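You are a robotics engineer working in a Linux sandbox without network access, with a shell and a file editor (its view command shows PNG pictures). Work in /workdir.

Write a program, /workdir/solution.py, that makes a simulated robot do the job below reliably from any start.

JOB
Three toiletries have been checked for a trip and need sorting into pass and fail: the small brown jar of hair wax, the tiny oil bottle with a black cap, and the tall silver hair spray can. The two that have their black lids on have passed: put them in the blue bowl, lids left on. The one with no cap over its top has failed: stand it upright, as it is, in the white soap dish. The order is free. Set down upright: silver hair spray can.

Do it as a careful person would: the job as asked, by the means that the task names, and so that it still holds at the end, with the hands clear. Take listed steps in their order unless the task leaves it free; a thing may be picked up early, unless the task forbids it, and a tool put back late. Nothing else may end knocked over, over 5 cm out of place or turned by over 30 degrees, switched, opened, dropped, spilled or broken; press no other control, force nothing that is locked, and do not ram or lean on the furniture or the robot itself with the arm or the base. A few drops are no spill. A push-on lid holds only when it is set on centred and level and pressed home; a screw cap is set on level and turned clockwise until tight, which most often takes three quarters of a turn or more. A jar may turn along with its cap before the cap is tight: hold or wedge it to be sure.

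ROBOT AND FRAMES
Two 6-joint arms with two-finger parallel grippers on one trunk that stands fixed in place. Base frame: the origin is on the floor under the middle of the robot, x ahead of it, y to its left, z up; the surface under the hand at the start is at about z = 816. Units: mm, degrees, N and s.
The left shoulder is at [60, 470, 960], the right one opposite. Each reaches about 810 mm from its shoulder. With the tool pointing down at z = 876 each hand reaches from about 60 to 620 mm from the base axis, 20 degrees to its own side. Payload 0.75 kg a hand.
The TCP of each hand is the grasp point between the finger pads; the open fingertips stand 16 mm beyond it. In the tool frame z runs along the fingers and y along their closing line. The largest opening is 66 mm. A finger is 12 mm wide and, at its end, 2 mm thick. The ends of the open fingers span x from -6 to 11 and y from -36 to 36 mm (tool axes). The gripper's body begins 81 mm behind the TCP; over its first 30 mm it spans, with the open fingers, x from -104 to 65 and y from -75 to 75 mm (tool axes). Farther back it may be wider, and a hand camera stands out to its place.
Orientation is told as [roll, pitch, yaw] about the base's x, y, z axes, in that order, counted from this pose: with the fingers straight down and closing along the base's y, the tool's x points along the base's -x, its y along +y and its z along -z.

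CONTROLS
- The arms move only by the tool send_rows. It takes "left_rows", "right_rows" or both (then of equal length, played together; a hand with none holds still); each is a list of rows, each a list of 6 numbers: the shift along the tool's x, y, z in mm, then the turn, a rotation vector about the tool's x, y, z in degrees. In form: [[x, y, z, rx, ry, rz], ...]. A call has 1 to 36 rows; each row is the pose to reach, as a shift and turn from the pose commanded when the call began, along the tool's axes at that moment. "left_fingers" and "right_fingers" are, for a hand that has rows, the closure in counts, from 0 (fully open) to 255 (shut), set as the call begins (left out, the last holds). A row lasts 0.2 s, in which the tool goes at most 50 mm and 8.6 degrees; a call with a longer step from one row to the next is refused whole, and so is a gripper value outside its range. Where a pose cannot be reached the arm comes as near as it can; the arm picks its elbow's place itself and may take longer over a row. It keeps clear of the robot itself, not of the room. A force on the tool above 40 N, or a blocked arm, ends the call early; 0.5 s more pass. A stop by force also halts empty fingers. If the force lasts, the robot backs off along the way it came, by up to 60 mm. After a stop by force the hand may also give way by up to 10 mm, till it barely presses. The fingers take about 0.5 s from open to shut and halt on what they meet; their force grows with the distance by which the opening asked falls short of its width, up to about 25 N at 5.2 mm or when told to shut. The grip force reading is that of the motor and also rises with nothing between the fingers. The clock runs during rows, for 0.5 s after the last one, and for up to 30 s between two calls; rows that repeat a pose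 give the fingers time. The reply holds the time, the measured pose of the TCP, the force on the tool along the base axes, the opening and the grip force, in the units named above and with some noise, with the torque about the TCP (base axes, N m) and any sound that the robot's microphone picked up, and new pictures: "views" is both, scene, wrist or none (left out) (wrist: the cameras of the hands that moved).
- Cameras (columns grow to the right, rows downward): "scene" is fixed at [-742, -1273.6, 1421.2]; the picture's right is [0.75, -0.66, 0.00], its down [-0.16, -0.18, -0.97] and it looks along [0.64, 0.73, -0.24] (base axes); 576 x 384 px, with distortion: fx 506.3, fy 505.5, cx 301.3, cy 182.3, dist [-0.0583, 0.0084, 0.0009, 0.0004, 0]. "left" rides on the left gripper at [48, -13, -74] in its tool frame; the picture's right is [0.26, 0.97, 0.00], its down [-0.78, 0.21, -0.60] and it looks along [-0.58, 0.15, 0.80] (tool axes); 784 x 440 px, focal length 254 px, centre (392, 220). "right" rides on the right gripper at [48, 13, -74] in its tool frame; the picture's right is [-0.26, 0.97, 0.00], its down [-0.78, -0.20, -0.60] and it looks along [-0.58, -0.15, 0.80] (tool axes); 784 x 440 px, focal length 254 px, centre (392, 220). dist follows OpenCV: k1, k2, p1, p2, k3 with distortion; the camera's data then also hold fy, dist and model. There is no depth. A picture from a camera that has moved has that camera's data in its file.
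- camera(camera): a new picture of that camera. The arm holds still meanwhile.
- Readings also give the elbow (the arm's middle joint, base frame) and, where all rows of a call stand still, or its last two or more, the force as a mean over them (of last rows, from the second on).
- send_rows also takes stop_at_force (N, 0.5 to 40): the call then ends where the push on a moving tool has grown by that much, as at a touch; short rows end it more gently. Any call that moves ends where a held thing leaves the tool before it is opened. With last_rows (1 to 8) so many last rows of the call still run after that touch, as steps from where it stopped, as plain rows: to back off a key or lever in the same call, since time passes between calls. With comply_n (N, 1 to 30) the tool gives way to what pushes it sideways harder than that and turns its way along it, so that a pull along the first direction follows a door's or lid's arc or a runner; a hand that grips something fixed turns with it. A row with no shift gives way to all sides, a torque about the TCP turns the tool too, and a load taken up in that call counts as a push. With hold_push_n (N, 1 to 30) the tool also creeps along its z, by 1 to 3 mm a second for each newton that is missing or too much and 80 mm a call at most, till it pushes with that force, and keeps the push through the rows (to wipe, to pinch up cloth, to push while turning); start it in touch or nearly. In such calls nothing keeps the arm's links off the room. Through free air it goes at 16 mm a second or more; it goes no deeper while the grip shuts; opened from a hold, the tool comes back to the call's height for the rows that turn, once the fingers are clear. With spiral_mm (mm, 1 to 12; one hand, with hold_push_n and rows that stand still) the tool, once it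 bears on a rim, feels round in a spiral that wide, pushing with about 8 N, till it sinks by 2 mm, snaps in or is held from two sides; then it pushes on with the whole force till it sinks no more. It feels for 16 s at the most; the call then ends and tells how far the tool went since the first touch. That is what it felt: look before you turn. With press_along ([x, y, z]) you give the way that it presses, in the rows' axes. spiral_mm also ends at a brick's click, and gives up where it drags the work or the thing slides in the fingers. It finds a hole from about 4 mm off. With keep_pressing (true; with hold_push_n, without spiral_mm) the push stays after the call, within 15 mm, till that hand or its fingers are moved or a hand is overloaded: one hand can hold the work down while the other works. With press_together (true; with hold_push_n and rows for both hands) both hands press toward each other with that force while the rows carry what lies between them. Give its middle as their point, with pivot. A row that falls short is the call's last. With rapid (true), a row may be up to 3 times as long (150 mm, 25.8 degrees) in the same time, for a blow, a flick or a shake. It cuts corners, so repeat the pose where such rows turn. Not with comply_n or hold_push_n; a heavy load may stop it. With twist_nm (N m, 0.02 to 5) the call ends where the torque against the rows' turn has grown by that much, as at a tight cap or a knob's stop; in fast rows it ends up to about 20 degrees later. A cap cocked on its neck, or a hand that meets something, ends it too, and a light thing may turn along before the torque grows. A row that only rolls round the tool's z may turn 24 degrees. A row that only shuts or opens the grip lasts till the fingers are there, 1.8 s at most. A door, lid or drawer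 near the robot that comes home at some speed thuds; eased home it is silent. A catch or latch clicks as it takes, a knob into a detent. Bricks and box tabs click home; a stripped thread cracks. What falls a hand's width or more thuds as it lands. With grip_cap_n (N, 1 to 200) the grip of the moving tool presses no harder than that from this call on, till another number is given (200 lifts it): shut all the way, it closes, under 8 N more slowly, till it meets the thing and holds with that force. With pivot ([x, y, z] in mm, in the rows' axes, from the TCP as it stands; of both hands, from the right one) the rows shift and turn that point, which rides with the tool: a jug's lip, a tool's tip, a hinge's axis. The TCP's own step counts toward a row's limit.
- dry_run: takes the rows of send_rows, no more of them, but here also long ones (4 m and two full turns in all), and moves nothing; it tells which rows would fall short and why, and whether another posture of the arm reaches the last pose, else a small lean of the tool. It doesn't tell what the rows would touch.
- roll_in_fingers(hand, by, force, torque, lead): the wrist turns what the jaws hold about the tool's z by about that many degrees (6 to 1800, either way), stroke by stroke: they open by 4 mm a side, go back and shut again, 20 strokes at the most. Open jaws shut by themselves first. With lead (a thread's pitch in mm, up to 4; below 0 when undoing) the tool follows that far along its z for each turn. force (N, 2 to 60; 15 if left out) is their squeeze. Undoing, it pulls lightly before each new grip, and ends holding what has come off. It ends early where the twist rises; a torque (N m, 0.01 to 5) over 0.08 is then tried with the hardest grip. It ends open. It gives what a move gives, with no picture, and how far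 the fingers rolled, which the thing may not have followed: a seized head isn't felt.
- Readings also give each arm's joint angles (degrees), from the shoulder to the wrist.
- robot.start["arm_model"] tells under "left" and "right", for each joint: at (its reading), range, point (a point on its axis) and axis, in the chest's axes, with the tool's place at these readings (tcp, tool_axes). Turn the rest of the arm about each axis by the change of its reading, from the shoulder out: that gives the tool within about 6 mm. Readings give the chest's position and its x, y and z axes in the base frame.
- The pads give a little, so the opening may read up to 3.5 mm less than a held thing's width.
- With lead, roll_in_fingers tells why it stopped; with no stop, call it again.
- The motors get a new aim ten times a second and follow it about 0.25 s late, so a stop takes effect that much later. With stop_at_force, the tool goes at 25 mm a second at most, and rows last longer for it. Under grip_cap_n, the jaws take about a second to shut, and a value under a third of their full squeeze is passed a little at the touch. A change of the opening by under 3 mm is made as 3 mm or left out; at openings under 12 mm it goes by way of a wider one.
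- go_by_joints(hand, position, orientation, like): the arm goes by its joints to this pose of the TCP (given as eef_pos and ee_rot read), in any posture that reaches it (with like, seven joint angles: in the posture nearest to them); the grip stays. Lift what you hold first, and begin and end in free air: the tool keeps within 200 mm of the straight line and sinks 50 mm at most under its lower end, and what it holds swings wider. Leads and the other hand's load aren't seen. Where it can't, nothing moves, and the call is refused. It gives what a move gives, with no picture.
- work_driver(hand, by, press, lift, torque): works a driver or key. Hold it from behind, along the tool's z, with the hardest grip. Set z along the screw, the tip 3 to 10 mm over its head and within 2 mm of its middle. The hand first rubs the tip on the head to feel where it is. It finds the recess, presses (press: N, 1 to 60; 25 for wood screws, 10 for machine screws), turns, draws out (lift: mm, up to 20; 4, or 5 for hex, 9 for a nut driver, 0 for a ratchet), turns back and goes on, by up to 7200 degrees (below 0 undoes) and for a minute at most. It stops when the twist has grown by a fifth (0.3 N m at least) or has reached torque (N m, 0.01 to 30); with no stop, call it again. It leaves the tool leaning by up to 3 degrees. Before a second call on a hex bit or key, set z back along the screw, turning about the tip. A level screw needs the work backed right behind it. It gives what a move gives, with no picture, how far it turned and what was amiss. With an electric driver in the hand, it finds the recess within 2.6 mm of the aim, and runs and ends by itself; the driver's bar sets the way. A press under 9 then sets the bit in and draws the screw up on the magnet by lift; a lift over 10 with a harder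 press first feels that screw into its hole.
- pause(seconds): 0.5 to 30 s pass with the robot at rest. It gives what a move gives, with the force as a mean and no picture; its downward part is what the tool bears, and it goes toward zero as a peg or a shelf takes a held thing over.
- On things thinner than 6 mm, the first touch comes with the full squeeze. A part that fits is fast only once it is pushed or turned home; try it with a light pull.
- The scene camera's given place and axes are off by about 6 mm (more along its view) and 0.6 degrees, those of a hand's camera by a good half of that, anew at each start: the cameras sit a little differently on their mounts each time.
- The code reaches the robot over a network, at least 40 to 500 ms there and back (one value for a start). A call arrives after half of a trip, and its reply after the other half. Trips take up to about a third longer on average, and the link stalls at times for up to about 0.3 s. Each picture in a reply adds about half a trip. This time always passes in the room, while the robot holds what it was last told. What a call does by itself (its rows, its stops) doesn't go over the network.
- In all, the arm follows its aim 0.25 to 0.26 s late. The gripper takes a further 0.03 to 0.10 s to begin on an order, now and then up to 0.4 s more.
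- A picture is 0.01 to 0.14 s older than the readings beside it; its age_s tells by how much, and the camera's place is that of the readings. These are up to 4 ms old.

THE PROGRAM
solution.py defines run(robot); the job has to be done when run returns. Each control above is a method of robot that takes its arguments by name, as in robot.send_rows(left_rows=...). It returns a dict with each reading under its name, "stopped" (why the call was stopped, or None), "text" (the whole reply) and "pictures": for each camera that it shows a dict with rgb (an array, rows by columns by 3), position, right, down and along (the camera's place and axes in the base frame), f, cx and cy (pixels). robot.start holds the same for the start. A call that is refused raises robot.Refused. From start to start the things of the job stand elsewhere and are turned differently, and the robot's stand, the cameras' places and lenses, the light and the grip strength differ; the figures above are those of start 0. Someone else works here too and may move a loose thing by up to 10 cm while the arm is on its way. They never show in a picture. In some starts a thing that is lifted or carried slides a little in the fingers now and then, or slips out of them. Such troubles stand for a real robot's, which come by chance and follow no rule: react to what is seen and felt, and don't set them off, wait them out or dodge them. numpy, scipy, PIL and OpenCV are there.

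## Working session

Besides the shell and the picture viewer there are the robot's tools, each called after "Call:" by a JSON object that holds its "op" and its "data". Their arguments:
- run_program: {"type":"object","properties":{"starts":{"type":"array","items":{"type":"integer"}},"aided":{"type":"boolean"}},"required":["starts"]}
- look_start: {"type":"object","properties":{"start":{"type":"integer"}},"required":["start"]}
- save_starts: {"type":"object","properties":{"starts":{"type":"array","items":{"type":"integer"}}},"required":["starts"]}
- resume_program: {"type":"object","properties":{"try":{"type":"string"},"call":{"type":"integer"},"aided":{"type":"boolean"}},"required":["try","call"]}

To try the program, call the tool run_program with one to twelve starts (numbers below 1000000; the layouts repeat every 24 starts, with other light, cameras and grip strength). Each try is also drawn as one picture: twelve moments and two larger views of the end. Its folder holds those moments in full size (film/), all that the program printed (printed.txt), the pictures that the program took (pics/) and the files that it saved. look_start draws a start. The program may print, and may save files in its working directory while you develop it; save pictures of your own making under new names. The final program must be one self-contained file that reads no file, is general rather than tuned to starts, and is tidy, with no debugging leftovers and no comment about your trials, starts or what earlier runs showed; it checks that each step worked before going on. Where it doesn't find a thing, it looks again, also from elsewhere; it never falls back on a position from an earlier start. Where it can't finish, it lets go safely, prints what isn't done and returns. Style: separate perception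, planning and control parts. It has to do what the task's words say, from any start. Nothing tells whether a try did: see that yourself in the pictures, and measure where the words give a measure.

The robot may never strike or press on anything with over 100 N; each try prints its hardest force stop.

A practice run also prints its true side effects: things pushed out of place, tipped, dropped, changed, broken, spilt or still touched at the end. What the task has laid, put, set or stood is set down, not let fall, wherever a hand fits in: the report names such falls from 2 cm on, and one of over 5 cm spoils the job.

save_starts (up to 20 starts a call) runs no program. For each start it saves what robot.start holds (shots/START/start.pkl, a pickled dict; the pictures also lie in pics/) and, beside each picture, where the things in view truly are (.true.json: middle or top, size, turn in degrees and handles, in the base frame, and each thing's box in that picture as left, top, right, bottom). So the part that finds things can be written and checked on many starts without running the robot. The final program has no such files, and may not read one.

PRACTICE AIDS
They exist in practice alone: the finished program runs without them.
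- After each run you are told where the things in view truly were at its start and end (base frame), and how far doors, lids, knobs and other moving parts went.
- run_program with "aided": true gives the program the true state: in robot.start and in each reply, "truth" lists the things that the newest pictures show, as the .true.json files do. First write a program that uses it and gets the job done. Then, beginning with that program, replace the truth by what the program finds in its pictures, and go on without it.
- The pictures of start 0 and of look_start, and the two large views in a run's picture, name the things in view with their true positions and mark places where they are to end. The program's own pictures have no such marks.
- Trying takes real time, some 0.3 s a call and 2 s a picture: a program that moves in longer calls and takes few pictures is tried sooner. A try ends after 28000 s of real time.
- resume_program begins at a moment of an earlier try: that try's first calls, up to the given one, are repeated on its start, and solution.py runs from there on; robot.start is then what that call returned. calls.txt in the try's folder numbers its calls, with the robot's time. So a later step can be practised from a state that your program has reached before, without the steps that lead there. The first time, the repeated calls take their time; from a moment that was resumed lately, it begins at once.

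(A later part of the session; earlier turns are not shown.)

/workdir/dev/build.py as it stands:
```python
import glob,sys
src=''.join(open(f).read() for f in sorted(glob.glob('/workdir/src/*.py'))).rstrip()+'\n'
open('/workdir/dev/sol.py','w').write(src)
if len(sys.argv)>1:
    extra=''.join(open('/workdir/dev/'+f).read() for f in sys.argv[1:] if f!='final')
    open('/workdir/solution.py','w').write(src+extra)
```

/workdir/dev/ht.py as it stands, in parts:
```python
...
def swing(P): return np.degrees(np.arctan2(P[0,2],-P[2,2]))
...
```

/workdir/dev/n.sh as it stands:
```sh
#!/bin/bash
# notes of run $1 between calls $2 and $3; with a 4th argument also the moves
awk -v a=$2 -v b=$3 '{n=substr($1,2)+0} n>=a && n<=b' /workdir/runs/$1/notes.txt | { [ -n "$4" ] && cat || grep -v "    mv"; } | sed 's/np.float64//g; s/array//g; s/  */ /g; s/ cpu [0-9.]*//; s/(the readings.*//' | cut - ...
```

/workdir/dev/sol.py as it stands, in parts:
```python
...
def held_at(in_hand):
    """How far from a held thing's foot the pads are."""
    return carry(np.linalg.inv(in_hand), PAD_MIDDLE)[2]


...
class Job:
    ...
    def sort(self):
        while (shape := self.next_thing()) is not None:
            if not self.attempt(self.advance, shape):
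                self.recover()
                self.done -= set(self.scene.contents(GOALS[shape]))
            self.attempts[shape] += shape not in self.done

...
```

Call:
{"op": "run_program", "data": {"starts": [41000,41001,41002,41003,41004,41005,41006,41007,41008,41009,41010,41011]}}

```text
start 41000: the program ran to its end; ended at 268 s after 123 calls; force stops 0; side effects: none; picture: runs/019_start41000/film.png
truly, at the start (base frame, mm): hair wax tin middle [366.0, -40.0, 850.0], turned -90.0 degrees; small plastic bowl middle [351.0, -207.0, 852.0], turned 113.0 degrees; oil dropper bottle middle [326.0, 40.0, 856.0], turned -90.0 degrees; hair spray can middle [446.0, 73.0, 910.0], turned 98.0 degrees; soap dish top [310.0, 268.0, 826.0], turned -130.0 degrees; spray button middle [446.0, 73.0, 1013.0], slid to -0.0 (shut 0.0, open 3.0); lid middle [326.0, 40.0, 890.0], turned -90.0 degrees; wax tin lid middle [366.0, -40.0, 880.0], turned -90.0 degrees; soap dish middle [310.0, 268.0, 828.0], turned -130.0 degrees; pumice stone middle [476.0, -30.0, 833.0], turned -90.0 degrees
truly, at the end (base frame, mm): hair wax tin middle [363.0, -197.0, 857.0], turned -71.0 degrees; small plastic bowl middle [352.0, -206.0, 852.0], turned 113.0 degrees; oil dropper bottle middle [333.0, -226.0, 864.0], turned -121.0 degrees; hair spray can middle [310.0, 268.0, 919.0], turned 103.0 degrees; soap dish top [310.0, 268.0, 826.0], turned -130.0 degrees; spray button middle [310.0, 268.0, 1022.0], slid to -0.0 (shut 0.0, open 3.0); lid middle [334.0, -225.0, 898.0], turned -121.0 degrees; wax tin lid middle [363.0, -197.0, 887.0], turned -71.0 degrees; soap dish middle [310.0, 268.0, 828.0], turned -130.0 degrees; toothbrush middle [530.0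, -550.0, 824.0], turned -95.0 degrees; sponge middle [580.0, 470.0, 832.0]; nail brush middle [580.0, 580.0, 833.0], turned -5.0 degrees; toothbrush middle [600.0, -540.0, 824.0], turned -86.0 degrees
truly, parts that move: spray button slides from 0 (shut) to 3 (open) mm: -0 at the start, -0 to -0 on the way, -0 at the end; soap pump slides from 0 (shut) to 15 (open) mm: -0 at the start, -0 to -0 on the way, -0 at the end; drain stopper slides from 0 (shut) to 11 (open) mm: -0 at the start, -0 to -0 on the way, -0 at the end; right cupboard door turns from 0 (shut) to 95 (open) degrees: 0 at the start, 0 to 0 on the way, 0 at the end; left cupboard door turns from 0 (shut) to 95 (open) degrees: 0 at the start, 0 to 0 on the way, 0 at the end
Done: the hair wax jar in the blue bowl.
Done: the oil bottle in the blue bowl.
Done: the hair spray can in the soap dish.

start 41001: the program ran to its end; ended at 314 s after 150 calls; force stops 0; side effects: none; picture: runs/019_start41001/film.png
truly, at the start (base frame, mm): hair wax tin middle [330.0, 19.0, 850.0], turned -90.0 degrees; small plastic bowl middle [384.0, -181.0, 852.0], turned -89.0 degrees; oil dropper bottle middle [290.0, 99.0, 856.0], turned -90.0 degrees; hair spray can middle [375.0, 219.0, 910.0], turned 102.0 degrees; soap dish top [370.0, 352.0, 826.0], turned -60.0 degrees; spray button middle [375.0, 219.0, 1013.0], slid to -0.0 (shut 0.0, open 3.0); wax tin lid middle [330.0, 19.0, 880.0], turned -90.0 degrees; lid middle [290.0, 99.0, 890.0], turned -90.0 degrees; pumice stone middle [440.0, 29.0, 833.0], turned -90.0 degrees; soap dish middle [370.0, 352.0, 828.0], turned -60.0 degrees
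truly, at the end (base frame, mm): hair wax tin middle [394.0, -172.0, 857.0], turned -109.0 degrees; small plastic bowl middle [383.0, -182.0, 852.0], turned -89.0 degrees; oil dropper bottle middle [362.0, -198.0, 864.0], turned -122.0 degrees; hair spray can middle [371.0, 352.0, 919.0], turned 119.0 degrees; soap dish top [370.0, 352.0, 826.0], turned -60.0 degrees; spray button middle [371.0, 352.0, 1022.0], slid to -0.0 (shut 0.0, open 3.0); soap dish middle [370.0, 352.0, 828.0], turned -60.0 degrees; lid middle [361.0, -196.0, 898.0], turned -122.0 degrees; wax tin lid middle [394.0, -172.0, 887.0], turned -109.0 degrees; toothbrush middle [530.0, -550.0, 824.0], turned -95.0 degrees; sponge middle [580.0, 470.0, 832.0]; nail brush middle [580.0, 580.0, 833.0], turned -5.0 degrees
truly, parts that move: spray button slides from 0 (shut) to 3 (open) mm: -0 at the start, -0 to 0.1 on the way, -0 at the end; drain stopper slides from 0 (shut) to 11 (open) mm: -0 at the start, -0 to -0 on the way, -0 at the end
Setback: the oil bottle has slid in the fingers.
Done: the hair wax jar in the blue bowl.
Done: the oil bottle in the blue bowl.
Done: the hair spray can in the soap dish.

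start 41002: the program ran to its end; ended at 269 s after 125 calls; force stops 0; side effects: none; picture: runs/019_start41002/film.png
truly, at the start (base frame, mm): hair wax tin middle [330.0, -3.0, 850.0], turned -90.0 degrees; small plastic bowl middle [327.0, -221.0, 852.0], turned -80.0 degrees; oil dropper bottle middle [290.0, 77.0, 856.0], turned -90.0 degrees; hair spray can middle [408.0, 130.0, 910.0], turned 63.0 degrees; soap dish top [416.0, 277.0, 826.0], turned 147.0 degrees; spray button middle [408.0, 130.0, 1013.0], slid to -0.0 (shut 0.0, open 3.0); wax tin lid middle [330.0, -3.0, 880.0], turned -90.0 degrees; lid middle [290.0, 77.0, 890.0], turned -90.0 degrees; pumice stone middle [440.0, 7.0, 833.0], turned -90.0 degrees; soap dish middle [416.0, 277.0, 828.0], turned 147.0 degrees
truly, at the end (base frame, mm): hair wax tin middle [338.0, -210.0, 857.0], turned -108.0 degrees; small plastic bowl middle [328.0, -220.0, 852.0], turned -81.0 degrees; oil dropper bottle middle [308.0, -238.0, 864.0], turned -114.0 degrees; hair spray can middle [416.0, 277.0, 919.0], turned 80.0 degrees; soap dish top [416.0, 277.0, 826.0], turned 147.0 degrees; spray button middle [416.0, 277.0, 1022.0], slid to -0.0 (shut 0.0, open 3.0); lid middle [308.0, -238.0, 899.0], turned -114.0 degrees; wax tin lid middle [338.0, -210.0, 887.0], turned -108.0 degrees; soap dish middle [416.0, 277.0, 828.0], turned 147.0 degrees; toothbrush middle [530.0, -550.0, 824.0], turned -95.0 degrees; sponge middle [580.0, 470.0, 832.0]; nail brush middle [580.0, 580.0, 833.0], turned -5.0 degrees; toothbrush middle [600.0, -540.0, 824.0], turned -86.0 degrees
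truly, parts that move: spray button slides from 0 (shut) to 3 (open) mm: -0 at the start, -0 to -0 on the way, -0 at the end; soap pump slides from 0 (shut) to 15 (open) mm: -0 at the start, -0 to -0 on the way, -0 at the end; right cupboard door turns from 0 (shut) to 95 (open) degrees: 0 at the start, 0 to 0 on the way, 0 at the end; left cupboard door turns from 0 (shut) to 95 (open) degrees: 0 at the start, 0 to 0 on the way, 0 at the end
Done: the hair wax jar in the blue bowl.
Done: the oil bottle in the blue bowl.
Done: the hair spray can in the soap dish.

start 41003: the program ran to its end; ended at 276 s after 126 calls; force stops 0; side effects: none; picture: runs/019_start41003/film.png
truly, at the start (base frame, mm): hair wax tin middle [330.0, 20.0, 850.0], turned -90.0 degrees; small plastic bowl middle [366.0, -162.0, 852.0], turned 56.0 degrees; oil dropper bottle middle [290.0, 100.0, 856.0], turned -90.0 degrees; hair spray can middle [278.0, 163.0, 910.0], turned -57.0 degrees; soap dish top [368.0, 361.0, 826.0], turned 21.0 degrees; spray button middle [278.0, 163.0, 1013.0], slid to -0.0 (shut 0.0, open 3.0); wax tin lid middle [330.0, 20.0, 880.0], turned -90.0 degrees; lid middle [290.0, 100.0, 890.0], turned -90.0 degrees; pumice stone middle [440.0, 30.0, 833.0], turned -90.0 degrees; soap dish middle [368.0, 361.0, 828.0], turned 21.0 degrees
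truly, at the end (base frame, mm): hair wax tin middle [375.0, -151.0, 857.0], turned -104.0 degrees; small plastic bowl middle [365.0, -161.0, 852.0], turned 57.0 degrees; oil dropper bottle middle [341.0, -175.0, 864.0], turned -108.0 degrees; hair spray can middle [367.0, 361.0, 919.0], turned -22.0 degrees; soap dish top [368.0, 361.0, 826.0], turned 21.0 degrees; spray button middle [367.0, 361.0, 1022.0], slid to -0.0 (shut 0.0, open 3.0); soap dish middle [368.0, 361.0, 828.0], turned 21.0 degrees; lid middle [340.0, -174.0, 899.0], turned -108.0 degrees; wax tin lid middle [375.0, -151.0, 887.0], turned -104.0 degrees; toothbrush middle [530.0, -550.0, 824.0], turned -95.0 degrees; sponge middle [580.0, 470.0, 832.0]; toothbrush middle [600.0, -540.0, 824.0], turned -86.0 degrees; nail brush middle [580.0, 580.0, 833.0], turned -5.0 degrees
truly, parts that move: spray button slides from 0 (shut) to 3 (open) mm: -0 at the start, -0 to -0 on the way, -0 at the end; right cupboard door turns from 0 (shut) to 95 (open) degrees: 0 at the start, 0 to 0 on the way, 0 at the end; left cupboard door turns from 0 (shut) to 95 (open) degrees: 0 at the start, 0 to 0 on the way, 0 at the end
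Done: the hair wax jar in the blue bowl.
Done: the oil bottle in the blue bowl.
Done: the hair spray can in the soap dish.

start 41004: the program ran to its end; ended at 259 s after 126 calls; force stops 0; side effects: none; picture: runs/019_start41004/film.png
truly, at the start (base frame, mm): hair wax tin middle [294.0, 10.0, 850.0], turned -90.0 degrees; small plastic bowl middle [413.0, -173.0, 852.0], turned -76.0 degrees; oil dropper bottle middle [254.0, 90.0, 856.0], turned -90.0 degrees; hair spray can middle [416.0, 147.0, 910.0], turned 38.0 degrees; soap dish top [329.0, 264.0, 826.0], turned -28.0 degrees; spray button middle [416.0, 147.0, 1013.0], slid to -0.0 (shut 0.0, open 3.0); wax tin lid middle [294.0, 10.0, 880.0], turned -90.0 degrees; lid middle [254.0, 90.0, 890.0], turned -90.0 degrees; soap dish middle [329.0, 264.0, 828.0], turned -28.0 degrees; pumice stone middle [404.0, 20.0, 833.0], turned -90.0 degrees; sponge middle [580.0, 520.0, 832.0]
truly, at the end (base frame, mm): hair wax tin middle [424.0, -164.0, 857.0], turned -113.0 degrees; small plastic bowl middle [413.0, -173.0, 852.0], turned -76.0 degrees; oil dropper bottle middle [395.0, -193.0, 864.0], turned -125.0 degrees; hair spray can middle [327.0, 264.0, 919.0], turned 43.0 degrees; soap dish top [329.0, 264.0, 826.0], turned -28.0 degrees; spray button middle [327.0, 264.0, 1022.0], slid to -0.0 (shut 0.0, open 3.0); soap dish middle [329.0, 264.0, 828.0], turned -28.0 degrees; lid middle [396.0, -194.0, 898.0], turned -125.0 degrees; wax tin lid middle [424.0, -164.0, 887.0], turned -113.0 degrees; toothbrush middle [530.0, -500.0, 824.0], turned -95.0 degrees; sponge middle [580.0, 520.0, 832.0]; toothbrush middle [600.0, -490.0, 824.0], turned -86.0 degrees
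truly, parts that move: spray button slides from 0 (shut) to 3 (open) mm: -0 at the start, -0 to -0 on the way, -0 at the end; drain stopper slides from 0 (shut) to 11 (open) mm: -0 at the start, -0 to -0 on the way, -0 at the end; soap pump slides from 0 (shut) to 15 (open) mm: -0 at the start, -0 to -0 on the way, -0 at the end; right cupboard door turns from 0 (shut) to 95 (open) degrees: 0 at the start, 0 to 0 on the way, 0 at the end; left cupboard door turns from 0 (shut) to 95 (open) degrees: 0 at the start, 0 to 0 on the way, 0 at the end
Done: the hair wax jar in the blue bowl.
Done: the oil bottle in the blue bowl.
Done: the hair spray can in the soap dish.

start 41005: the program ran to its end; ended at 335 s after 167 calls; force stops 0; side effects: none; picture: runs/019_start41005/film.png
truly, at the start (base frame, mm): hair wax tin middle [330.0, 24.0, 850.0], turned -90.0 degrees; small plastic bowl middle [333.0, -187.0, 852.0], turned -87.0 degrees; oil dropper bottle middle [290.0, 104.0, 856.0], turned -90.0 degrees; hair spray can middle [280.0, 181.0, 910.0], turned -143.0 degrees; soap dish top [347.0, 339.0, 826.0], turned -71.0 degrees; spray button middle [280.0, 181.0, 1013.0], slid to -0.0 (shut 0.0, open 3.0); wax tin lid middle [330.0, 24.0, 880.0], turned -90.0 degrees; lid middle [290.0, 104.0, 890.0], turned -90.0 degrees; pumice stone middle [440.0, 34.0, 833.0], turned -90.0 degrees; soap dish middle [347.0, 339.0, 828.0], turned -71.0 degrees
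truly, at the end (base frame, mm): hair wax tin middle [343.0, -176.0, 857.0], turned -104.0 degrees; small plastic bowl middle [333.0, -187.0, 852.0], turned -88.0 degrees; oil dropper bottle middle [313.0, -204.0, 864.0], turned -120.0 degrees; hair spray can middle [347.0, 338.0, 919.0], turned -110.0 degrees; soap dish top [347.0, 339.0, 826.0], turned -71.0 degrees; spray button middle [347.0, 338.0, 1022.0], slid to -0.0 (shut 0.0, open 3.0); soap dish middle [347.0, 339.0, 828.0], turned -71.0 degrees; lid middle [311.0, -203.0, 898.0], turned -120.0 degrees; wax tin lid middle [343.0, -176.0, 887.0], turned -104.0 degrees; toothbrush middle [530.0, -550.0, 824.0], turned -95.0 degrees; sponge middle [580.0, 470.0, 832.0]; nail brush middle [580.0, 580.0, 833.0], turned -5.0 degrees; toothbrush middle [600.0, -540.0, 824.0], turned -86.0 degrees
truly, parts that move: spray button slides from 0 (shut) to 3 (open) mm: -0 at the start, -0 to -0 on the way, -0 at the end; right cupboard door turns from 0 (shut) to 95 (open) degrees: 0 at the start, 0 to 0 on the way, 0 at the end; left cupboard door turns from 0 (shut) to 95 (open) degrees: 0 at the start, 0 to 0 on the way, 0 at the end
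Setback: the oil bottle has slid in the fingers.
Done: the hair wax jar in the blue bowl.
Done: the oil bottle in the blue bowl.
Done: the hair spray can in the soap dish.

start 41006: the program ran to its end; ended at 263 s after 127 calls; force stops 0; side effects: none; picture: runs/019_start41006/film.png
truly, at the start (base frame, mm): hair wax tin middle [330.0, 39.0, 850.0], turned -90.0 degrees; small plastic bowl middle [343.0, -127.0, 852.0], turned -149.0 degrees; oil dropper bottle middle [290.0, 119.0, 856.0], turned -90.0 degrees; hair spray can middle [419.0, 182.0, 910.0], turned 154.0 degrees; soap dish top [443.0, 298.0, 826.0], turned 8.0 degrees; spray button middle [419.0, 182.0, 1013.0], slid to -0.0 (shut 0.0, open 3.0); wax tin lid middle [330.0, 39.0, 880.0], turned -90.0 degrees; lid middle [290.0, 119.0, 890.0], turned -90.0 degrees; pumice stone middle [440.0, 49.0, 833.0], turned -90.0 degrees; soap dish middle [443.0, 298.0, 829.0], turned 8.0 degrees
truly, at the end (base frame, mm): hair wax tin middle [351.0, -114.0, 857.0], turned -100.0 degrees; small plastic bowl middle [342.0, -126.0, 852.0], turned -148.0 degrees; oil dropper bottle middle [325.0, -147.0, 864.0], turned -104.0 degrees; hair spray can middle [441.0, 299.0, 920.0], turned 166.0 degrees; soap dish top [443.0, 298.0, 826.0], turned 8.0 degrees; spray button middle [441.0, 300.0, 1023.0], slid to -0.0 (shut 0.0, open 3.0); lid middle [324.0, -146.0, 899.0], turned -104.0 degrees; soap dish middle [443.0, 298.0, 828.0], turned 8.0 degrees; wax tin lid middle [351.0, -114.0, 887.0], turned -100.0 degrees; toothbrush middle [530.0, -550.0, 824.0], turned -95.0 degrees; sponge middle [580.0, 470.0, 832.0]; nail brush middle [580.0, 580.0, 833.0], turned -5.0 degrees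; toothbrush middle [600.0, -540.0, 824.0], turned -86.0 degrees
truly, parts that move: spray button slides from 0 (shut) to 3 (open) mm: -0 at the start, -0 to -0 on the way, -0 at the end; soap pump slides from 0 (shut) to 15 (open) mm: -0 at the start, -0 to -0 on the way, -0 at the end
Done: the hair wax jar in the blue bowl.
Done: the oil bottle in the blue bowl.
Done: the hair spray can in the soap dish.

start 41007: the program ran to its end; ended at 261 s after 115 calls; force stops 0; side effects: none; picture: runs/019_start41007/film.png
truly, at the start (base frame, mm): hair wax tin middle [361.0, -90.0, 850.0], turned -90.0 degrees; small plastic bowl middle [402.0, -259.0, 852.0], turned 153.0 degrees; oil dropper bottle middle [321.0, -10.0, 856.0], turned -90.0 degrees; hair spray can middle [417.0, 71.0, 910.0], turned 70.0 degrees; soap dish top [309.0, 293.0, 826.0], turned 1.0 degrees; spray button middle [417.0, 71.0, 1013.0], slid to -0.0 (shut 0.0, open 3.0); lid middle [321.0, -10.0, 890.0], turned -90.0 degrees; wax tin lid middle [361.0, -90.0, 880.0], turned -90.0 degrees; soap dish middle [309.0, 293.0, 828.0], turned 1.0 degrees; pumice stone middle [471.0, -80.0, 833.0], turned -90.0 degrees
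truly, at the end (base frame, mm): hair wax tin middle [405.0, -244.0, 860.0], turned -118.0 degrees; small plastic bowl middle [402.0, -259.0, 852.0], turned 153.0 degrees; oil dropper bottle middle [382.0, -279.0, 864.0], turned -114.0 degrees; hair spray can middle [309.0, 293.0, 919.0], turned 82.0 degrees; soap dish top [309.0, 293.0, 826.0], turned 1.0 degrees; spray button middle [309.0, 293.0, 1022.0], slid to -0.0 (shut 0.0, open 3.0); lid middle [382.0, -283.0, 898.0], turned -114.0 degrees; wax tin lid middle [405.0, -247.0, 890.0], turned -118.0 degrees; soap dish middle [309.0, 293.0, 828.0], turned 1.0 degrees; sponge middle [580.0, 420.0, 832.0]; toothbrush middle [530.0, -600.0, 824.0], turned -95.0 degrees; nail brush middle [580.0, 530.0, 833.0], turned -5.0 degrees
truly, parts that move: spray button slides from 0 (shut) to 3 (open) mm: -0 at the start, -0 to -0 on the way, -0 at the end; soap pump slides from 0 (shut) to 15 (open) mm: -0 at the start, -0 to -0 on the way, -0 at the end; drain stopper slides from 0 (shut) to 11 (open) mm: -0 at the start, -0 to -0 on the way, -0 at the end; left cupboard door turns from 0 (shut) to 95 (open) degrees: 0 at the start, 0 to 0 on the way, 0 at the end; right cupboard door turns from 0 (shut) to 95 (open) degrees: 0 at the start, 0 to 0 on the way, 0 at the end
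Done: the hair wax jar in the blue bowl.
Done: the oil bottle in the blue bowl.
Done: the hair spray can in the soap dish.

start 41008: the program ran to its end; ended at 310 s after 130 calls; force stops 0; side effects: none; picture: runs/019_start41008/film.png
truly, at the start (base frame, mm): hair wax tin middle [281.0, -40.0, 850.0], turned -90.0 degrees; small plastic bowl middle [349.0, -217.0, 852.0], turned 70.0 degrees; oil dropper bottle middle [241.0, 40.0, 856.0], turned -90.0 degrees; hair spray can middle [412.0, 112.0, 910.0], turned 179.0 degrees; soap dish top [286.0, 284.0, 826.0], turned 17.0 degrees; spray button middle [412.0, 112.0, 1013.0], slid to -0.0 (shut 0.0, open 3.0); wax tin lid middle [281.0, -40.0, 880.0], turned -90.0 degrees; lid middle [241.0, 40.0, 890.0], turned -90.0 degrees; pumice stone middle [391.0, -30.0, 833.0], turned -90.0 degrees; soap dish middle [286.0, 284.0, 828.0], turned 17.0 degrees
truly, at the end (base frame, mm): hair wax tin middle [361.0, -207.0, 857.0], turned -37.0 degrees; small plastic bowl middle [349.0, -217.0, 852.0], turned 70.0 degrees; oil dropper bottle middle [330.0, -235.0, 864.0], turned -159.0 degrees; hair spray can middle [287.0, 284.0, 919.0], turned 179.0 degrees; soap dish top [286.0, 284.0, 826.0], turned 17.0 degrees; spray button middle [287.0, 284.0, 1022.0], slid to -0.0 (shut 0.0, open 3.0); lid middle [331.0, -236.0, 898.0], turned -159.0 degrees; wax tin lid middle [361.0, -207.0, 887.0], turned -37.0 degrees; soap dish middle [286.0, 284.0, 828.0], turned 17.0 degrees; toothbrush middle [530.0, -550.0, 824.0], turned -95.0 degrees; sponge middle [580.0, 470.0, 832.0]; nail brush middle [580.0, 580.0, 833.0], turned -5.0 degrees
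truly, parts that move: spray button slides from 0 (shut) to 3 (open) mm: -0 at the start, -0 to -0 on the way, -0 at the end; soap pump slides from 0 (shut) to 15 (open) mm: -0 at the start, -0 to -0 on the way, -0 at the end; right cupboard door turns from 0 (shut) to 95 (open) degrees: 0 at the start, 0 to 0 on the way, 0 at the end; left cupboard door turns from 0 (shut) to 95 (open) degrees: 0 at the start, 0 to 0 on the way, 0 at the end
Done: the hair wax jar in the blue bowl.
Done: the oil bottle in the blue bowl.
Done: the hair spray can in the soap dish.

start 41009: the program ran to its end; ended at 254 s after 128 calls; force stops 0; side effects: none; picture: runs/019_start41009/film.png
truly, at the start (base frame, mm): hair wax tin middle [330.0, 11.0, 850.0], turned -90.0 degrees; small plastic bowl middle [346.0, -216.0, 852.0], turned 164.0 degrees; oil dropper bottle middle [290.0, 91.0, 856.0], turned -90.0 degrees; hair spray can middle [289.0, 158.0, 910.0], turned -98.0 degrees; soap dish top [434.0, 203.0, 826.0], turned -33.0 degrees; spray button middle [289.0, 158.0, 1013.0], slid to -0.0 (shut 0.0, open 3.0); wax tin lid middle [330.0, 11.0, 880.0], turned -90.0 degrees; lid middle [290.0, 91.0, 890.0], turned -90.0 degrees; soap dish middle [434.0, 203.0, 828.0], turned -33.0 degrees; pumice stone middle [440.0, 21.0, 833.0], turned -90.0 degrees; sponge middle [580.0, 470.0, 832.0]
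truly, at the end (base frame, mm): hair wax tin middle [357.0, -206.0, 857.0], turned -109.0 degrees; small plastic bowl middle [346.0, -215.0, 852.0], turned 164.0 degrees; oil dropper bottle middle [326.0, -233.0, 864.0], turned -118.0 degrees; hair spray can middle [436.0, 202.0, 919.0], turned -79.0 degrees; soap dish top [434.0, 203.0, 826.0], turned -33.0 degrees; spray button middle [436.0, 202.0, 1022.0], slid to -0.0 (shut 0.0, open 3.0); lid middle [327.0, -233.0, 898.0], turned -118.0 degrees; wax tin lid middle [357.0, -206.0, 887.0], turned -109.0 degrees; soap dish middle [434.0, 203.0, 828.0], turned -33.0 degrees; toothbrush middle [530.0, -550.0, 824.0], turned -95.0 degrees; sponge middle [580.0, 470.0, 832.0]; nail brush middle [580.0, 580.0, 833.0], turned -5.0 degrees; toothbrush middle [600.0, -540.0, 824.0], turned -86.0 degrees
truly, parts that move: spray button slides from 0 (shut) to 3 (open) mm: -0 at the start, -0 to -0 on the way, -0 at the end; soap pump slides from 0 (shut) to 15 (open) mm: -0 at the start, -0 to -0 on the way, -0 at the end; right cupboard door turns from 0 (shut) to 95 (open) degrees: 0 at the start, 0 to 0 on the way, 0 at the end; left cupboard door turns from 0 (shut) to 95 (open) degrees: 0 at the start, 0 to 0 on the way, 0 at the end
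Done: the hair wax jar in the blue bowl.
Done: the oil bottle in the blue bowl.
Done: the hair spray can in the soap dish.

start 41010: the program ran to its end; ended at 266 s after 134 calls; force stops 0; side effects: none; picture: runs/019_start41010/film.png
truly, at the start (base frame, mm): hair wax tin middle [330.0, 8.0, 850.0], turned -90.0 degrees; small plastic bowl middle [312.0, -203.0, 852.0], turned -21.0 degrees; oil dropper bottle middle [290.0, 88.0, 856.0], turned -90.0 degrees; hair spray can middle [418.0, 231.0, 910.0], turned -71.0 degrees; soap dish top [280.0, 348.0, 826.0], turned -1.0 degrees; spray button middle [418.0, 231.0, 1013.0], slid to -0.0 (shut 0.0, open 3.0); wax tin lid middle [330.0, 8.0, 880.0], turned -90.0 degrees; lid middle [290.0, 88.0, 890.0], turned -90.0 degrees; pumice stone middle [440.0, 18.0, 833.0], turned -90.0 degrees; soap dish middle [280.0, 348.0, 828.0], turned -1.0 degrees; sponge middle [580.0, 470.0, 832.0]
truly, at the end (base frame, mm): hair wax tin middle [322.0, -192.0, 857.0], turned -119.0 degrees; small plastic bowl middle [312.0, -202.0, 852.0], turned -21.0 degrees; oil dropper bottle middle [294.0, -222.0, 864.0], turned -113.0 degrees; hair spray can middle [280.0, 349.0, 919.0], turned -65.0 degrees; soap dish top [280.0, 348.0, 826.0], turned -1.0 degrees; spray button middle [280.0, 349.0, 1022.0], slid to -0.0 (shut 0.0, open 3.0); lid middle [293.0, -221.0, 899.0], turned -113.0 degrees; soap dish middle [280.0, 348.0, 828.0], turned -1.0 degrees; wax tin lid middle [322.0, -192.0, 887.0], turned -119.0 degrees; toothbrush middle [530.0, -550.0, 824.0], turned -95.0 degrees; sponge middle [580.0, 470.0, 832.0]; nail brush middle [580.0, 580.0, 833.0], turned -5.0 degrees
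truly, parts that move: spray button slides from 0 (shut) to 3 (open) mm: -0 at the start, -0 to -0 on the way, -0 at the end; soap pump slides from 0 (shut) to 15 (open) mm: -0 at the start, -0 to -0 on the way, -0 at the end; right cupboard door turns from 0 (shut) to 95 (open) degrees: 0 at the start, 0 to 0 on the way, 0 at the end; left cupboard door turns from 0 (shut) to 95 (open) degrees: 0 at the start, 0 to 0 on the way, 0 at the end
Done: the hair wax jar in the blue bowl.
Done: the oil bottle in the blue bowl.
Done: the hair spray can in the soap dish.

start 41011: the program ran to its end; ended at 267 s after 128 calls; force stops 0; side effects: none; picture: runs/019_start41011/film.png
truly, at the start (base frame, mm): hair wax tin middle [365.0, -40.0, 850.0], turned -90.0 degrees; small plastic bowl middle [362.0, -216.0, 852.0], turned -166.0 degrees; oil dropper bottle middle [325.0, 40.0, 856.0], turned -90.0 degrees; hair spray can middle [447.0, 239.0, 910.0], turned 133.0 degrees; soap dish top [292.0, 216.0, 826.0], turned 30.0 degrees; spray button middle [447.0, 239.0, 1013.0], slid to -0.0 (shut 0.0, open 3.0); wax tin lid middle [365.0, -40.0, 880.0], turned -90.0 degrees; lid middle [325.0, 40.0, 890.0], turned -90.0 degrees; soap dish middle [292.0, 216.0, 828.0], turned 30.0 degrees; pumice stone middle [475.0, -30.0, 833.0], turned -90.0 degrees; sponge middle [580.0, 470.0, 832.0]
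truly, at the end (base frame, mm): hair wax tin middle [373.0, -205.0, 857.0], turned -102.0 degrees; small plastic bowl middle [362.0, -216.0, 852.0], turned -166.0 degrees; oil dropper bottle middle [342.0, -233.0, 864.0], turned -115.0 degrees; hair spray can middle [292.0, 216.0, 919.0], turned 117.0 degrees; soap dish top [292.0, 216.0, 826.0], turned 30.0 degrees; spray button middle [292.0, 216.0, 1022.0], slid to -0.0 (shut 0.0, open 3.0); lid middle [343.0, -234.0, 898.0], turned -115.0 degrees; wax tin lid middle [373.0, -205.0, 887.0], turned -102.0 degrees; soap dish middle [292.0, 216.0, 828.0], turned 30.0 degrees; toothbrush middle [530.0, -550.0, 824.0], turned -95.0 degrees; sponge middle [580.0, 470.0, 832.0]; nail brush middle [580.0, 580.0, 833.0], turned -5.0 degrees
truly, parts that move: spray button slides from 0 (shut) to 3 (open) mm: -0 at the start, -0 to -0 on the way, -0 at the end; drain stopper slides from 0 (shut) to 11 (open) mm: -0 at the start, -0 to -0 on the way, -0 at the end; right cupboard door turns from 0 (shut) to 95 (open) degrees: 0 at the start, 0 to 0 on the way, 0 at the end; soap pump slides from 0 (shut) to 15 (open) mm: -0 at the start, -0 to -0 on the way, -0 at the end
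Done: the hair wax jar in the blue bowl.
Done: the oil bottle in the blue bowl.
Done: the hair spray can in the soap dish.
```

```bash
cd /workdir/dev; python3 - <<'E'
from ht import *
v=np.array([(held_at(s['true']),held_at(s['est']),swing(s['true'])) for s in S if s['k']=='can' and s['n']==1 and abs(swing(s['true']))<45])
print(len(v)); print(np.sort(v[:,0]).round()); print(np.sort(v[:,1]).round()); print(np.sort(v[:,2]).round())
E
ls ../runs/019_start41001 ../runs/019_start41001/pics | head -60 | tr '\n' ' '; sed -n 12,45p ../runs/019_start41001/calls.txt | cut -c1-150
```

```text
48
[130. 131. 131. 131. 131. 132. 132. 132. 133. 133. 133. 133. 133. 133. 133. 134. 134. 134. 134. 134. 134. 134. 134. 134. 134. 135. 135. 135. 136. 136. 136. 136. 136. 136. 136. 136. 137. 137. 137.
 137. 138. 138. 138. 140. 140. 142. 143. 143.]
[129. 130. 130. 130. 130. 130. 131. 131. 131. 131. 131. 131. 131. 131. 131. 131. 131. 132. 132. 132. 132. 132. 132. 132. 132. 132. 132. 132. 132. 132. 132. 132. 132. 132. 132. 133. 133. 133. 133.
 133. 133. 133. 134. 134. 135. 136. 136. 140.]
[-25. -24. -18. -12. -12. -12. -12. -12. -12. -12. -12. -12. -12. -12. -12. -12. -12. -12. -12. -12. -12. -12. -12. -12. -12. -12. -12. -12. -12. -12. -12. -12. -12. -12. -12. -12. -12. -12. -12.
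 -12. -12. -12. -12. -11. -11. -11. -11. -11.]
../runs/019_start41001: calls.txt film film.png pics printed.txt solution.py  ../runs/019_start41001/pics: 000_left.json 000_left.png 000_right.json 000_right.png 000_scene.json 000_scene.png 003_left.json 003_left.png 006_left.json 006_left.png 009_right.json 009_right.png 011_right.json 011_right.png 015_left.json 015_left.png 018_left.json 018_left.png 020_left.json 020_left.png 027_left.json 027_left.png 030_left.json 030_left.png 032_left.json 032_left.png 036_left.json 036_left.png 048_left.json 048_left.png 054_left.json 054_left.png 058_right.json 058_right.png 060_right.json 060_right.png 063_right.json 063_right.png 069_right.json 069_right.png 072_right.json 072_right.png 074_right.json 074_right.png 086_right.json 086_right.png 090_right.json 090_right.png 095_right.json 095_right.png 099_right.json 12 38.5 s send_rows
13 40.2 s send_rows
14 41.1 s send_rows
15 43.1 s send_rows
16 44.1 s send_rows
17 45.9 s send_rows
18 49.4 s send_rows
19 51.0 s send_rows
20 52.3 s send_rows
21 53.3 s send_rows
22 58.4 s send_rows
23 59.4 s send_rows
24 63.3 s send_rows
25 64.2 s send_rows
26 66.1 s send_rows
27 67.3 s send_rows
28 68.2 s send_rows
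29 70.1 s send_rows
30 71.2 s send_rows
31 72.3 s send_rows
32 73.5 s send_rows
33 74.6 s send_rows
34 75.8 s send_rows
35 76.9 s send_rows
36 78.0 s send_rows
37 79.2 s send_rows
38 80.1 s send_rows
39 82.3 s send_rows
40 86.3 s send_rows
41 88.6 s send_rows
42 89.6 s send_rows
43 93.6 s send_rows
44 98.5 s send_rows
45 99.4 s send_rows
```

```bash
cd /workdir; cp solution.py dev/final_v6.py; python3 dev/build.py logwrap.py
```

```text
(no output)
```

Call:
{"op": "run_program", "data": {"starts": [41001,41007], "aided": true}}

```text
start 41001: the program ran to its end; ended at 261 s after 128 calls; force stops 0; side effects: none; picture: runs/020_start41001/film.png
truly, at the start (base frame, mm): hair wax tin middle [330.0, 19.0, 850.0], turned -90.0 degrees; small plastic bowl middle [384.0, -181.0, 852.0], turned -89.0 degrees; oil dropper bottle middle [290.0, 99.0, 856.0], turned -90.0 degrees; hair spray can middle [375.0, 219.0, 910.0], turned 102.0 degrees; soap dish top [370.0, 352.0, 826.0], turned -60.0 degrees; spray button middle [375.0, 219.0, 1013.0], slid to -0.0 (shut 0.0, open 3.0); wax tin lid middle [330.0, 19.0, 880.0], turned -90.0 degrees; lid middle [290.0, 99.0, 890.0], turned -90.0 degrees; pumice stone middle [440.0, 29.0, 833.0], turned -90.0 degrees; soap dish middle [370.0, 352.0, 828.0], turned -60.0 degrees
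truly, at the end (base frame, mm): hair wax tin middle [396.0, -172.0, 857.0], turned -108.0 degrees; small plastic bowl middle [384.0, -181.0, 852.0], turned -89.0 degrees; oil dropper bottle middle [370.0, -204.0, 864.0], turned -118.0 degrees; hair spray can middle [371.0, 353.0, 919.0], turned 119.0 degrees; soap dish top [370.0, 352.0, 826.0], turned -60.0 degrees; spray button middle [371.0, 353.0, 1022.0], slid to -0.0 (shut 0.0, open 3.0); soap dish middle [370.0, 352.0, 828.0], turned -60.0 degrees; lid middle [370.0, -204.0, 899.0], turned -118.0 degrees; wax tin lid middle [396.0, -172.0, 887.0], turned -108.0 degrees; toothbrush middle [530.0, -550.0, 824.0], turned -95.0 degrees; sponge middle [580.0, 470.0, 832.0]; nail brush middle [580.0, 580.0, 833.0], turned -5.0 degrees
truly, parts that move: spray button slides from 0 (shut) to 3 (open) mm: -0 at the start, -0 to -0 on the way, -0 at the end; drain stopper slides from 0 (shut) to 11 (open) mm: -0 at the start, -0 to -0 on the way, -0 at the end
Done: the hair wax jar in the blue bowl.
Done: the oil bottle in the blue bowl.
Done: the hair spray can in the soap dish.

start 41007: the program ran to its end; ended at 680 s after 292 calls; force stops 0; side effects: none; picture: runs/020_start41007/film.png
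truly, at the start (base frame, mm): hair wax tin middle [361.0, -90.0, 850.0], turned -90.0 degrees; small plastic bowl middle [402.0, -259.0, 852.0], turned 153.0 degrees; oil dropper bottle middle [321.0, -10.0, 856.0], turned -90.0 degrees; hair spray can middle [417.0, 71.0, 910.0], turned 70.0 degrees; soap dish top [309.0, 293.0, 826.0], turned 1.0 degrees; spray button middle [417.0, 71.0, 1013.0], slid to -0.0 (shut 0.0, open 3.0); lid middle [321.0, -10.0, 890.0], turned -90.0 degrees; wax tin lid middle [361.0, -90.0, 880.0], turned -90.0 degrees; soap dish middle [309.0, 293.0, 828.0], turned 1.0 degrees; pumice stone middle [471.0, -80.0, 833.0], turned -90.0 degrees
truly, at the end (base frame, mm): hair wax tin middle [433.0, -254.0, 857.0], turned -122.0 degrees; small plastic bowl middle [419.0, -257.0, 852.0], turned 148.0 degrees; oil dropper bottle middle [396.0, -272.0, 865.0], turned 135.0 degrees; hair spray can middle [307.0, 292.0, 919.0], turned 81.0 degrees; soap dish top [309.0, 293.0, 826.0], turned 1.0 degrees; spray button middle [307.0, 292.0, 1022.0], slid to -0.0 (shut 0.0, open 3.0); lid middle [396.0, -272.0, 899.0], turned 135.0 degrees; wax tin lid middle [433.0, -254.0, 887.0], turned -122.0 degrees; soap dish middle [309.0, 293.0, 828.0], turned 1.0 degrees; sponge middle [580.0, 420.0, 832.0]; toothbrush middle [530.0, -600.0, 824.0], turned -95.0 degrees; nail brush middle [580.0, 530.0, 833.0], turned -5.0 degrees
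truly, parts that move: spray button slides from 0 (shut) to 3 (open) mm: -0 at the start, -0 to -0 on the way, -0 at the end; soap pump slides from 0 (shut) to 15 (open) mm: -0 at the start, -0 to -0 on the way, -0 at the end; drain stopper slides from 0 (shut) to 11 (open) mm: -0 at the start, -0 to -0 on the way, -0 at the end; right cupboard door turns from 0 (shut) to 95 (open) degrees: 0 at the start, 0 to 0 on the way, 0 at the end; left cupboard door turns from 0 (shut) to 95 (open) degrees: 0 at the start, 0 to 0 on the way, 0 at the end
Setback: the hair wax jar has slid in the fingers.
Setback: the oil bottle has slid in the fingers.
Setback: the oil bottle slipped out of the fingers.
Setback: the oil bottle did not come to rest.
Done: the hair wax jar in the blue bowl.
Done: the oil bottle in the blue bowl.
Done: the hair spray can in the soap dish.
```

```bash
cd /workdir/dev; python3 - <<'E'
import cv2,numpy as np
d='/workdir/runs/019_start41001/pics/'
ims=[cv2.imread(d+'%03d_left.png'%i)[:,250:520] for i in (20,27,30,32,36,48)]
cv2.imwrite('/workdir/view/a.png',np.hstack(ims))
E
./n.sh 020_start41007 45 300 | grep -v "berth" | cut -c1-150 | head -110
```

```text
[46 113s] look ['jar'] jar [357 -90 816] t0 0.93 e[-4 0]
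[50 121s] look [] held [ 2.6 0.1 -1.2] tilt 0.5
[50 121s] APPROACH right ('bowl', None, False)
[52 128s] look ['bowl'] bowl [ 394 -252 820] t0 1.00 e[-8 7]; held [ 6. 0.2 24.8] tilt 10.1
[52 128s] SETBACK the hair wax jar has slid in the fingers
[52 128s] RECOVER
[52 128s] SET_ASIDE right
[53 130s] look [] held [ 6. 0.3 24.8] tilt 10.1
[53 130s] PUT right (None, ([ 373. , -116.7, 915.2]), np.False_)
[55 136s] look [] held [ 6. 0.4 24.9] tilt 0.5
[57 138s] look [] held [ 5.9 0.5 25. ] tilt 0.1
[66 150s] look [] held [ 5.8 0.7 24.8] tilt 0.5
[66 150s] RELEASE right
[69 160s] PICK right jar h66 L6 z38
[71 164s] look ['jar'] jar [ 360 -102 815] t0 0.86 e[-5 -1]
[73 169s] look ['jar'] jar [ 359 -101 815] t0 0.86 e[-5 1]
[75 172s] look ['jar'] jar [ 360 -101 816] t0 0.86 e[-5 1]
[79 180s] look [] held [ 3.1 0.2 -1.3] tilt 0.9
[79 180s] APPROACH right ('bowl', None, False)
[81 187s] look ['bowl'] bowl [ 393 -253 820] t0 0.97 e[-9 6]; held [ 3.2 0.3 -1.3] tilt 0.7
[81 187s] PUT right ('bowl', None, False)
[83 192s] look ['bowl'] bowl [ 395 -259 816] t0 1.00 e[-7 0]; held [3.8 0.3 4.4] tilt 0.3
[92 205s] look [] held [4. 0.4 4.3] tilt 0.2
[101 217s] look [] held [3.9 0.4 4.4] tilt 0.3
[101 217s] RELEASE right
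[103 223s] INSPECT jar
[105 227s] look ['jar', 'bowl'] jar [ 408 -246 816] t3 0.82 e[-7 2]; bowl [ 394 -259 817] t0 1.00 e[-9 0]
[105 227s] PICK right bot h62 L12 z37
[108 241s] look ['bot'] bot [317 -9 815] t0 0.90 e[-4 1]
[110 245s] look ['bot'] bot [319 -8 815] t0 0.90 e[-2 2]
[112 249s] look ['bot'] bot [319 -7 815] t0 0.90 e[-2 3]
[116 257s] look [] held [12.1 -0.5 7.5] tilt 1.8
[116 257s] SETBACK the oil bottle has slid in the fingers
[116 257s] RECOVER
[116 257s] SET_ASIDE right
[117 259s] look [] held [12. -0.6 7.5] tilt 1.9
[117 259s] PUT right (None, ([317.7, -11.9, 861.5]), np.False_)
[118 261s] STOP stopped in row 4 (right hand): the held thing left the tool; the commanded pose is now the measured one
[118 261s] SETBACK the oil bottle slipped out of the fingers
[118 261s] SETBACK the oil bottle slipped out of the fingers
[120 268s] FIND bot
[122 271s] look ['bot'] bot? [318 -10 821] t2 0.00 e[11 81]; bot~[303 -96] 0.50
[124 279s] look ['bot'] bot [315 -58 831] t90 0.77 e[-4 -4]
[124 279s] INSPECT jar
[126 289s] look ['jar', 'bowl'] jar [ 409 -248 818] t3 0.83 e[-6 0]; bowl [ 395 -261 817] t0 1.00 e[-8 -2]
[126 289s] PICK right bot h72 L0 z29
[129 308s] look ['bot'] bot [313 -58 827] t91 0.82 e[-4 -4]
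[131 313s] look ['bot'] bot [314 -57 835] t92 0.83 e[-5 -3]
[133 316s] look ['bot'] bot [314 -57 835] t93 0.83 e[-4 -3]
[138 326s] look [] held [9.5 0.1 6. ] tilt 92.4
[138 326s] PUT right (None, ([350. , -94.4, 816. ]), True)
[140 333s] look [] held [10. 0.2 7.2] tilt 92.7
[142 336s] look [] held [10. 0.1 7.5] tilt 91.1
[149 346s] look [] held [10.1 0.1 7.5] tilt 91.2
[149 346s] RELEASE right
[152 354s] INSPECT bot
[154 361s] look ['bot'] bot [361 -83 837] t91 0.82 e[-7 -2]
[154 361s] PICK left bot h355 L54 z29
[158 379s] look ['bot'] bot? [361 -83 837] t91 0.82 e[-7 -2]
[160 384s] look ['bot'] bot [365 -82 829] t91 0.82 e[-2 -1]
[162 388s] look ['bot'] bot [367 -82 828] t91 0.89 e[-1 -1]
[171 402s] look [] held [19.1 -0.3 -0.6] tilt 91.6
[171 402s] PUT left (None, ([320. , -79.6, 836.7]), False)
[174 417s] look [] held [21.3 -0.2 0.9] tilt 5.9
[176 420s] look [] held [21.1 -0.3 0.5] tilt 0.8
[184 431s] look [] held [20.5 -0.2 0.7] tilt 0.8
[184 431s] RELEASE left
[187 440s] INSPECT bot
[191 459s] look ['bot'] bot [313 -81 810] t1 0.71 e[-4 0]
[191 459s] PICK right bot h57 L6 z37
[194 472s] look ['bot'] bot [312 -82 813] t1 0.71 e[-4 -1]
[196 476s] look ['bot'] bot [315 -81 812] t1 0.85 e[-2 1]
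[198 480s] look ['bot'] bot [314 -82 816] t1 0.88 e[-3 0]
[202 488s] look [] held [ 3.2 0.1 -2.3] tilt 0.6
[202 488s] APPROACH right ('bowl', None, False)
[204 495s] look ['bowl'] bowl [ 395 -254 820] t0 1.00 e[-9 5]; held [ 3.1 0.1 -2.2] tilt 0.2
[204 495s] PUT right ('bowl', None, False)
[206 502s] look ['bowl'] bowl [ 397 -260 816] t0 1.00 e[-6 -1]; held [ 3.5 0.2 -2.4] tilt 0.4
[210 508s] look [] held [ 3.5 0.3 -2.4] tilt 0.4
[210 508s] APPROACH right ('bowl', None, False)
[212 515s] look ['bowl'] bowl [ 395 -257 819] t0 1.00 e[-8 1]; held [ 4.2 -0.2 0.1] tilt 1.1
[212 515s] PUT right ('bowl', None, False)
[214 522s] look ['bowl'] bowl [ 397 -260 816] t0 1.00 e[-6 -2]; held [4. 0.1 0.3] tilt 1.2
[223 535s] look [] held [10.3 -0. 1.8] tilt 25.7
[228 543s] look [] held [10.5 0.1 1.6] tilt 0.4
[228 543s] RECOVER
[228 543s] SET_ASIDE right
[229 545s] look [] held [10.5 0.2 1.5] tilt 0.9
[229 545s] PUT right (None, ([ 367.9, -261.7, 873.7]), np.False_)
[231 553s] look [] held [10. -0.1 1.2] tilt 1.4
[232 555s] look [] held [10.1 -0.2 0.7] tilt 1.3
[241 567s] look [] held [10.1 -0.3 0.6] tilt 0.2
[241 567s] RELEASE right
[245 580s] INSPECT jar
[247 585s] look ['jar', 'bowl'] jar [ 427 -254 817] t3 0.83 e[-6 -2]; bowl [ 411 -262 818] t0 1.00 e[-8 -5]
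[247 585s] PICK right bot h7 L12 z37
[250 597s] look ['bot'] bot [ 302 -159 810] t0 0.74 e[-4 -1]
[252 601s] look ['bot'] bot [ 300 -158 815] t0 0.82 e[-6 0]
[254 604s] look ['bot'] bot [ 300 -158 815] t0 0.82 e[-6 -1]
[258 612s] look [] held [ 2.2 0.2 -0.9] tilt 1.0
[258 612s] APPROACH right ('bowl', None, False)
[260 618s] look ['bowl'] bowl [ 408 -253 818] t0 0.83 e[-11 4]; held [ 2.3 0.2 -0.9] tilt 0.2
[260 618s] PUT right ('bowl', None, False)
[262 624s] look ['bowl'] bowl [ 413 -260 814] t0 1.00 e[-6 -3]; held [ 2.6 0.1 -1.1] tilt 0.4
[271 637s] look [] held [ 2.6 0.1 -1. ] tilt 0.2
[279 648s] look [] held [ 2.6 0.1 -1. ] tilt 0.2
[279 648s] RELEASE right
[282 656s] INSPECT bot
[284 660s] look ['bot', 'bowl'] bot [ 389 -275 825] t2 0.73 e[-7 -5]; bowl [ 412 -261 817] t0 1.00 e[-7 -4]
[284 660s] INSPECT jar
```

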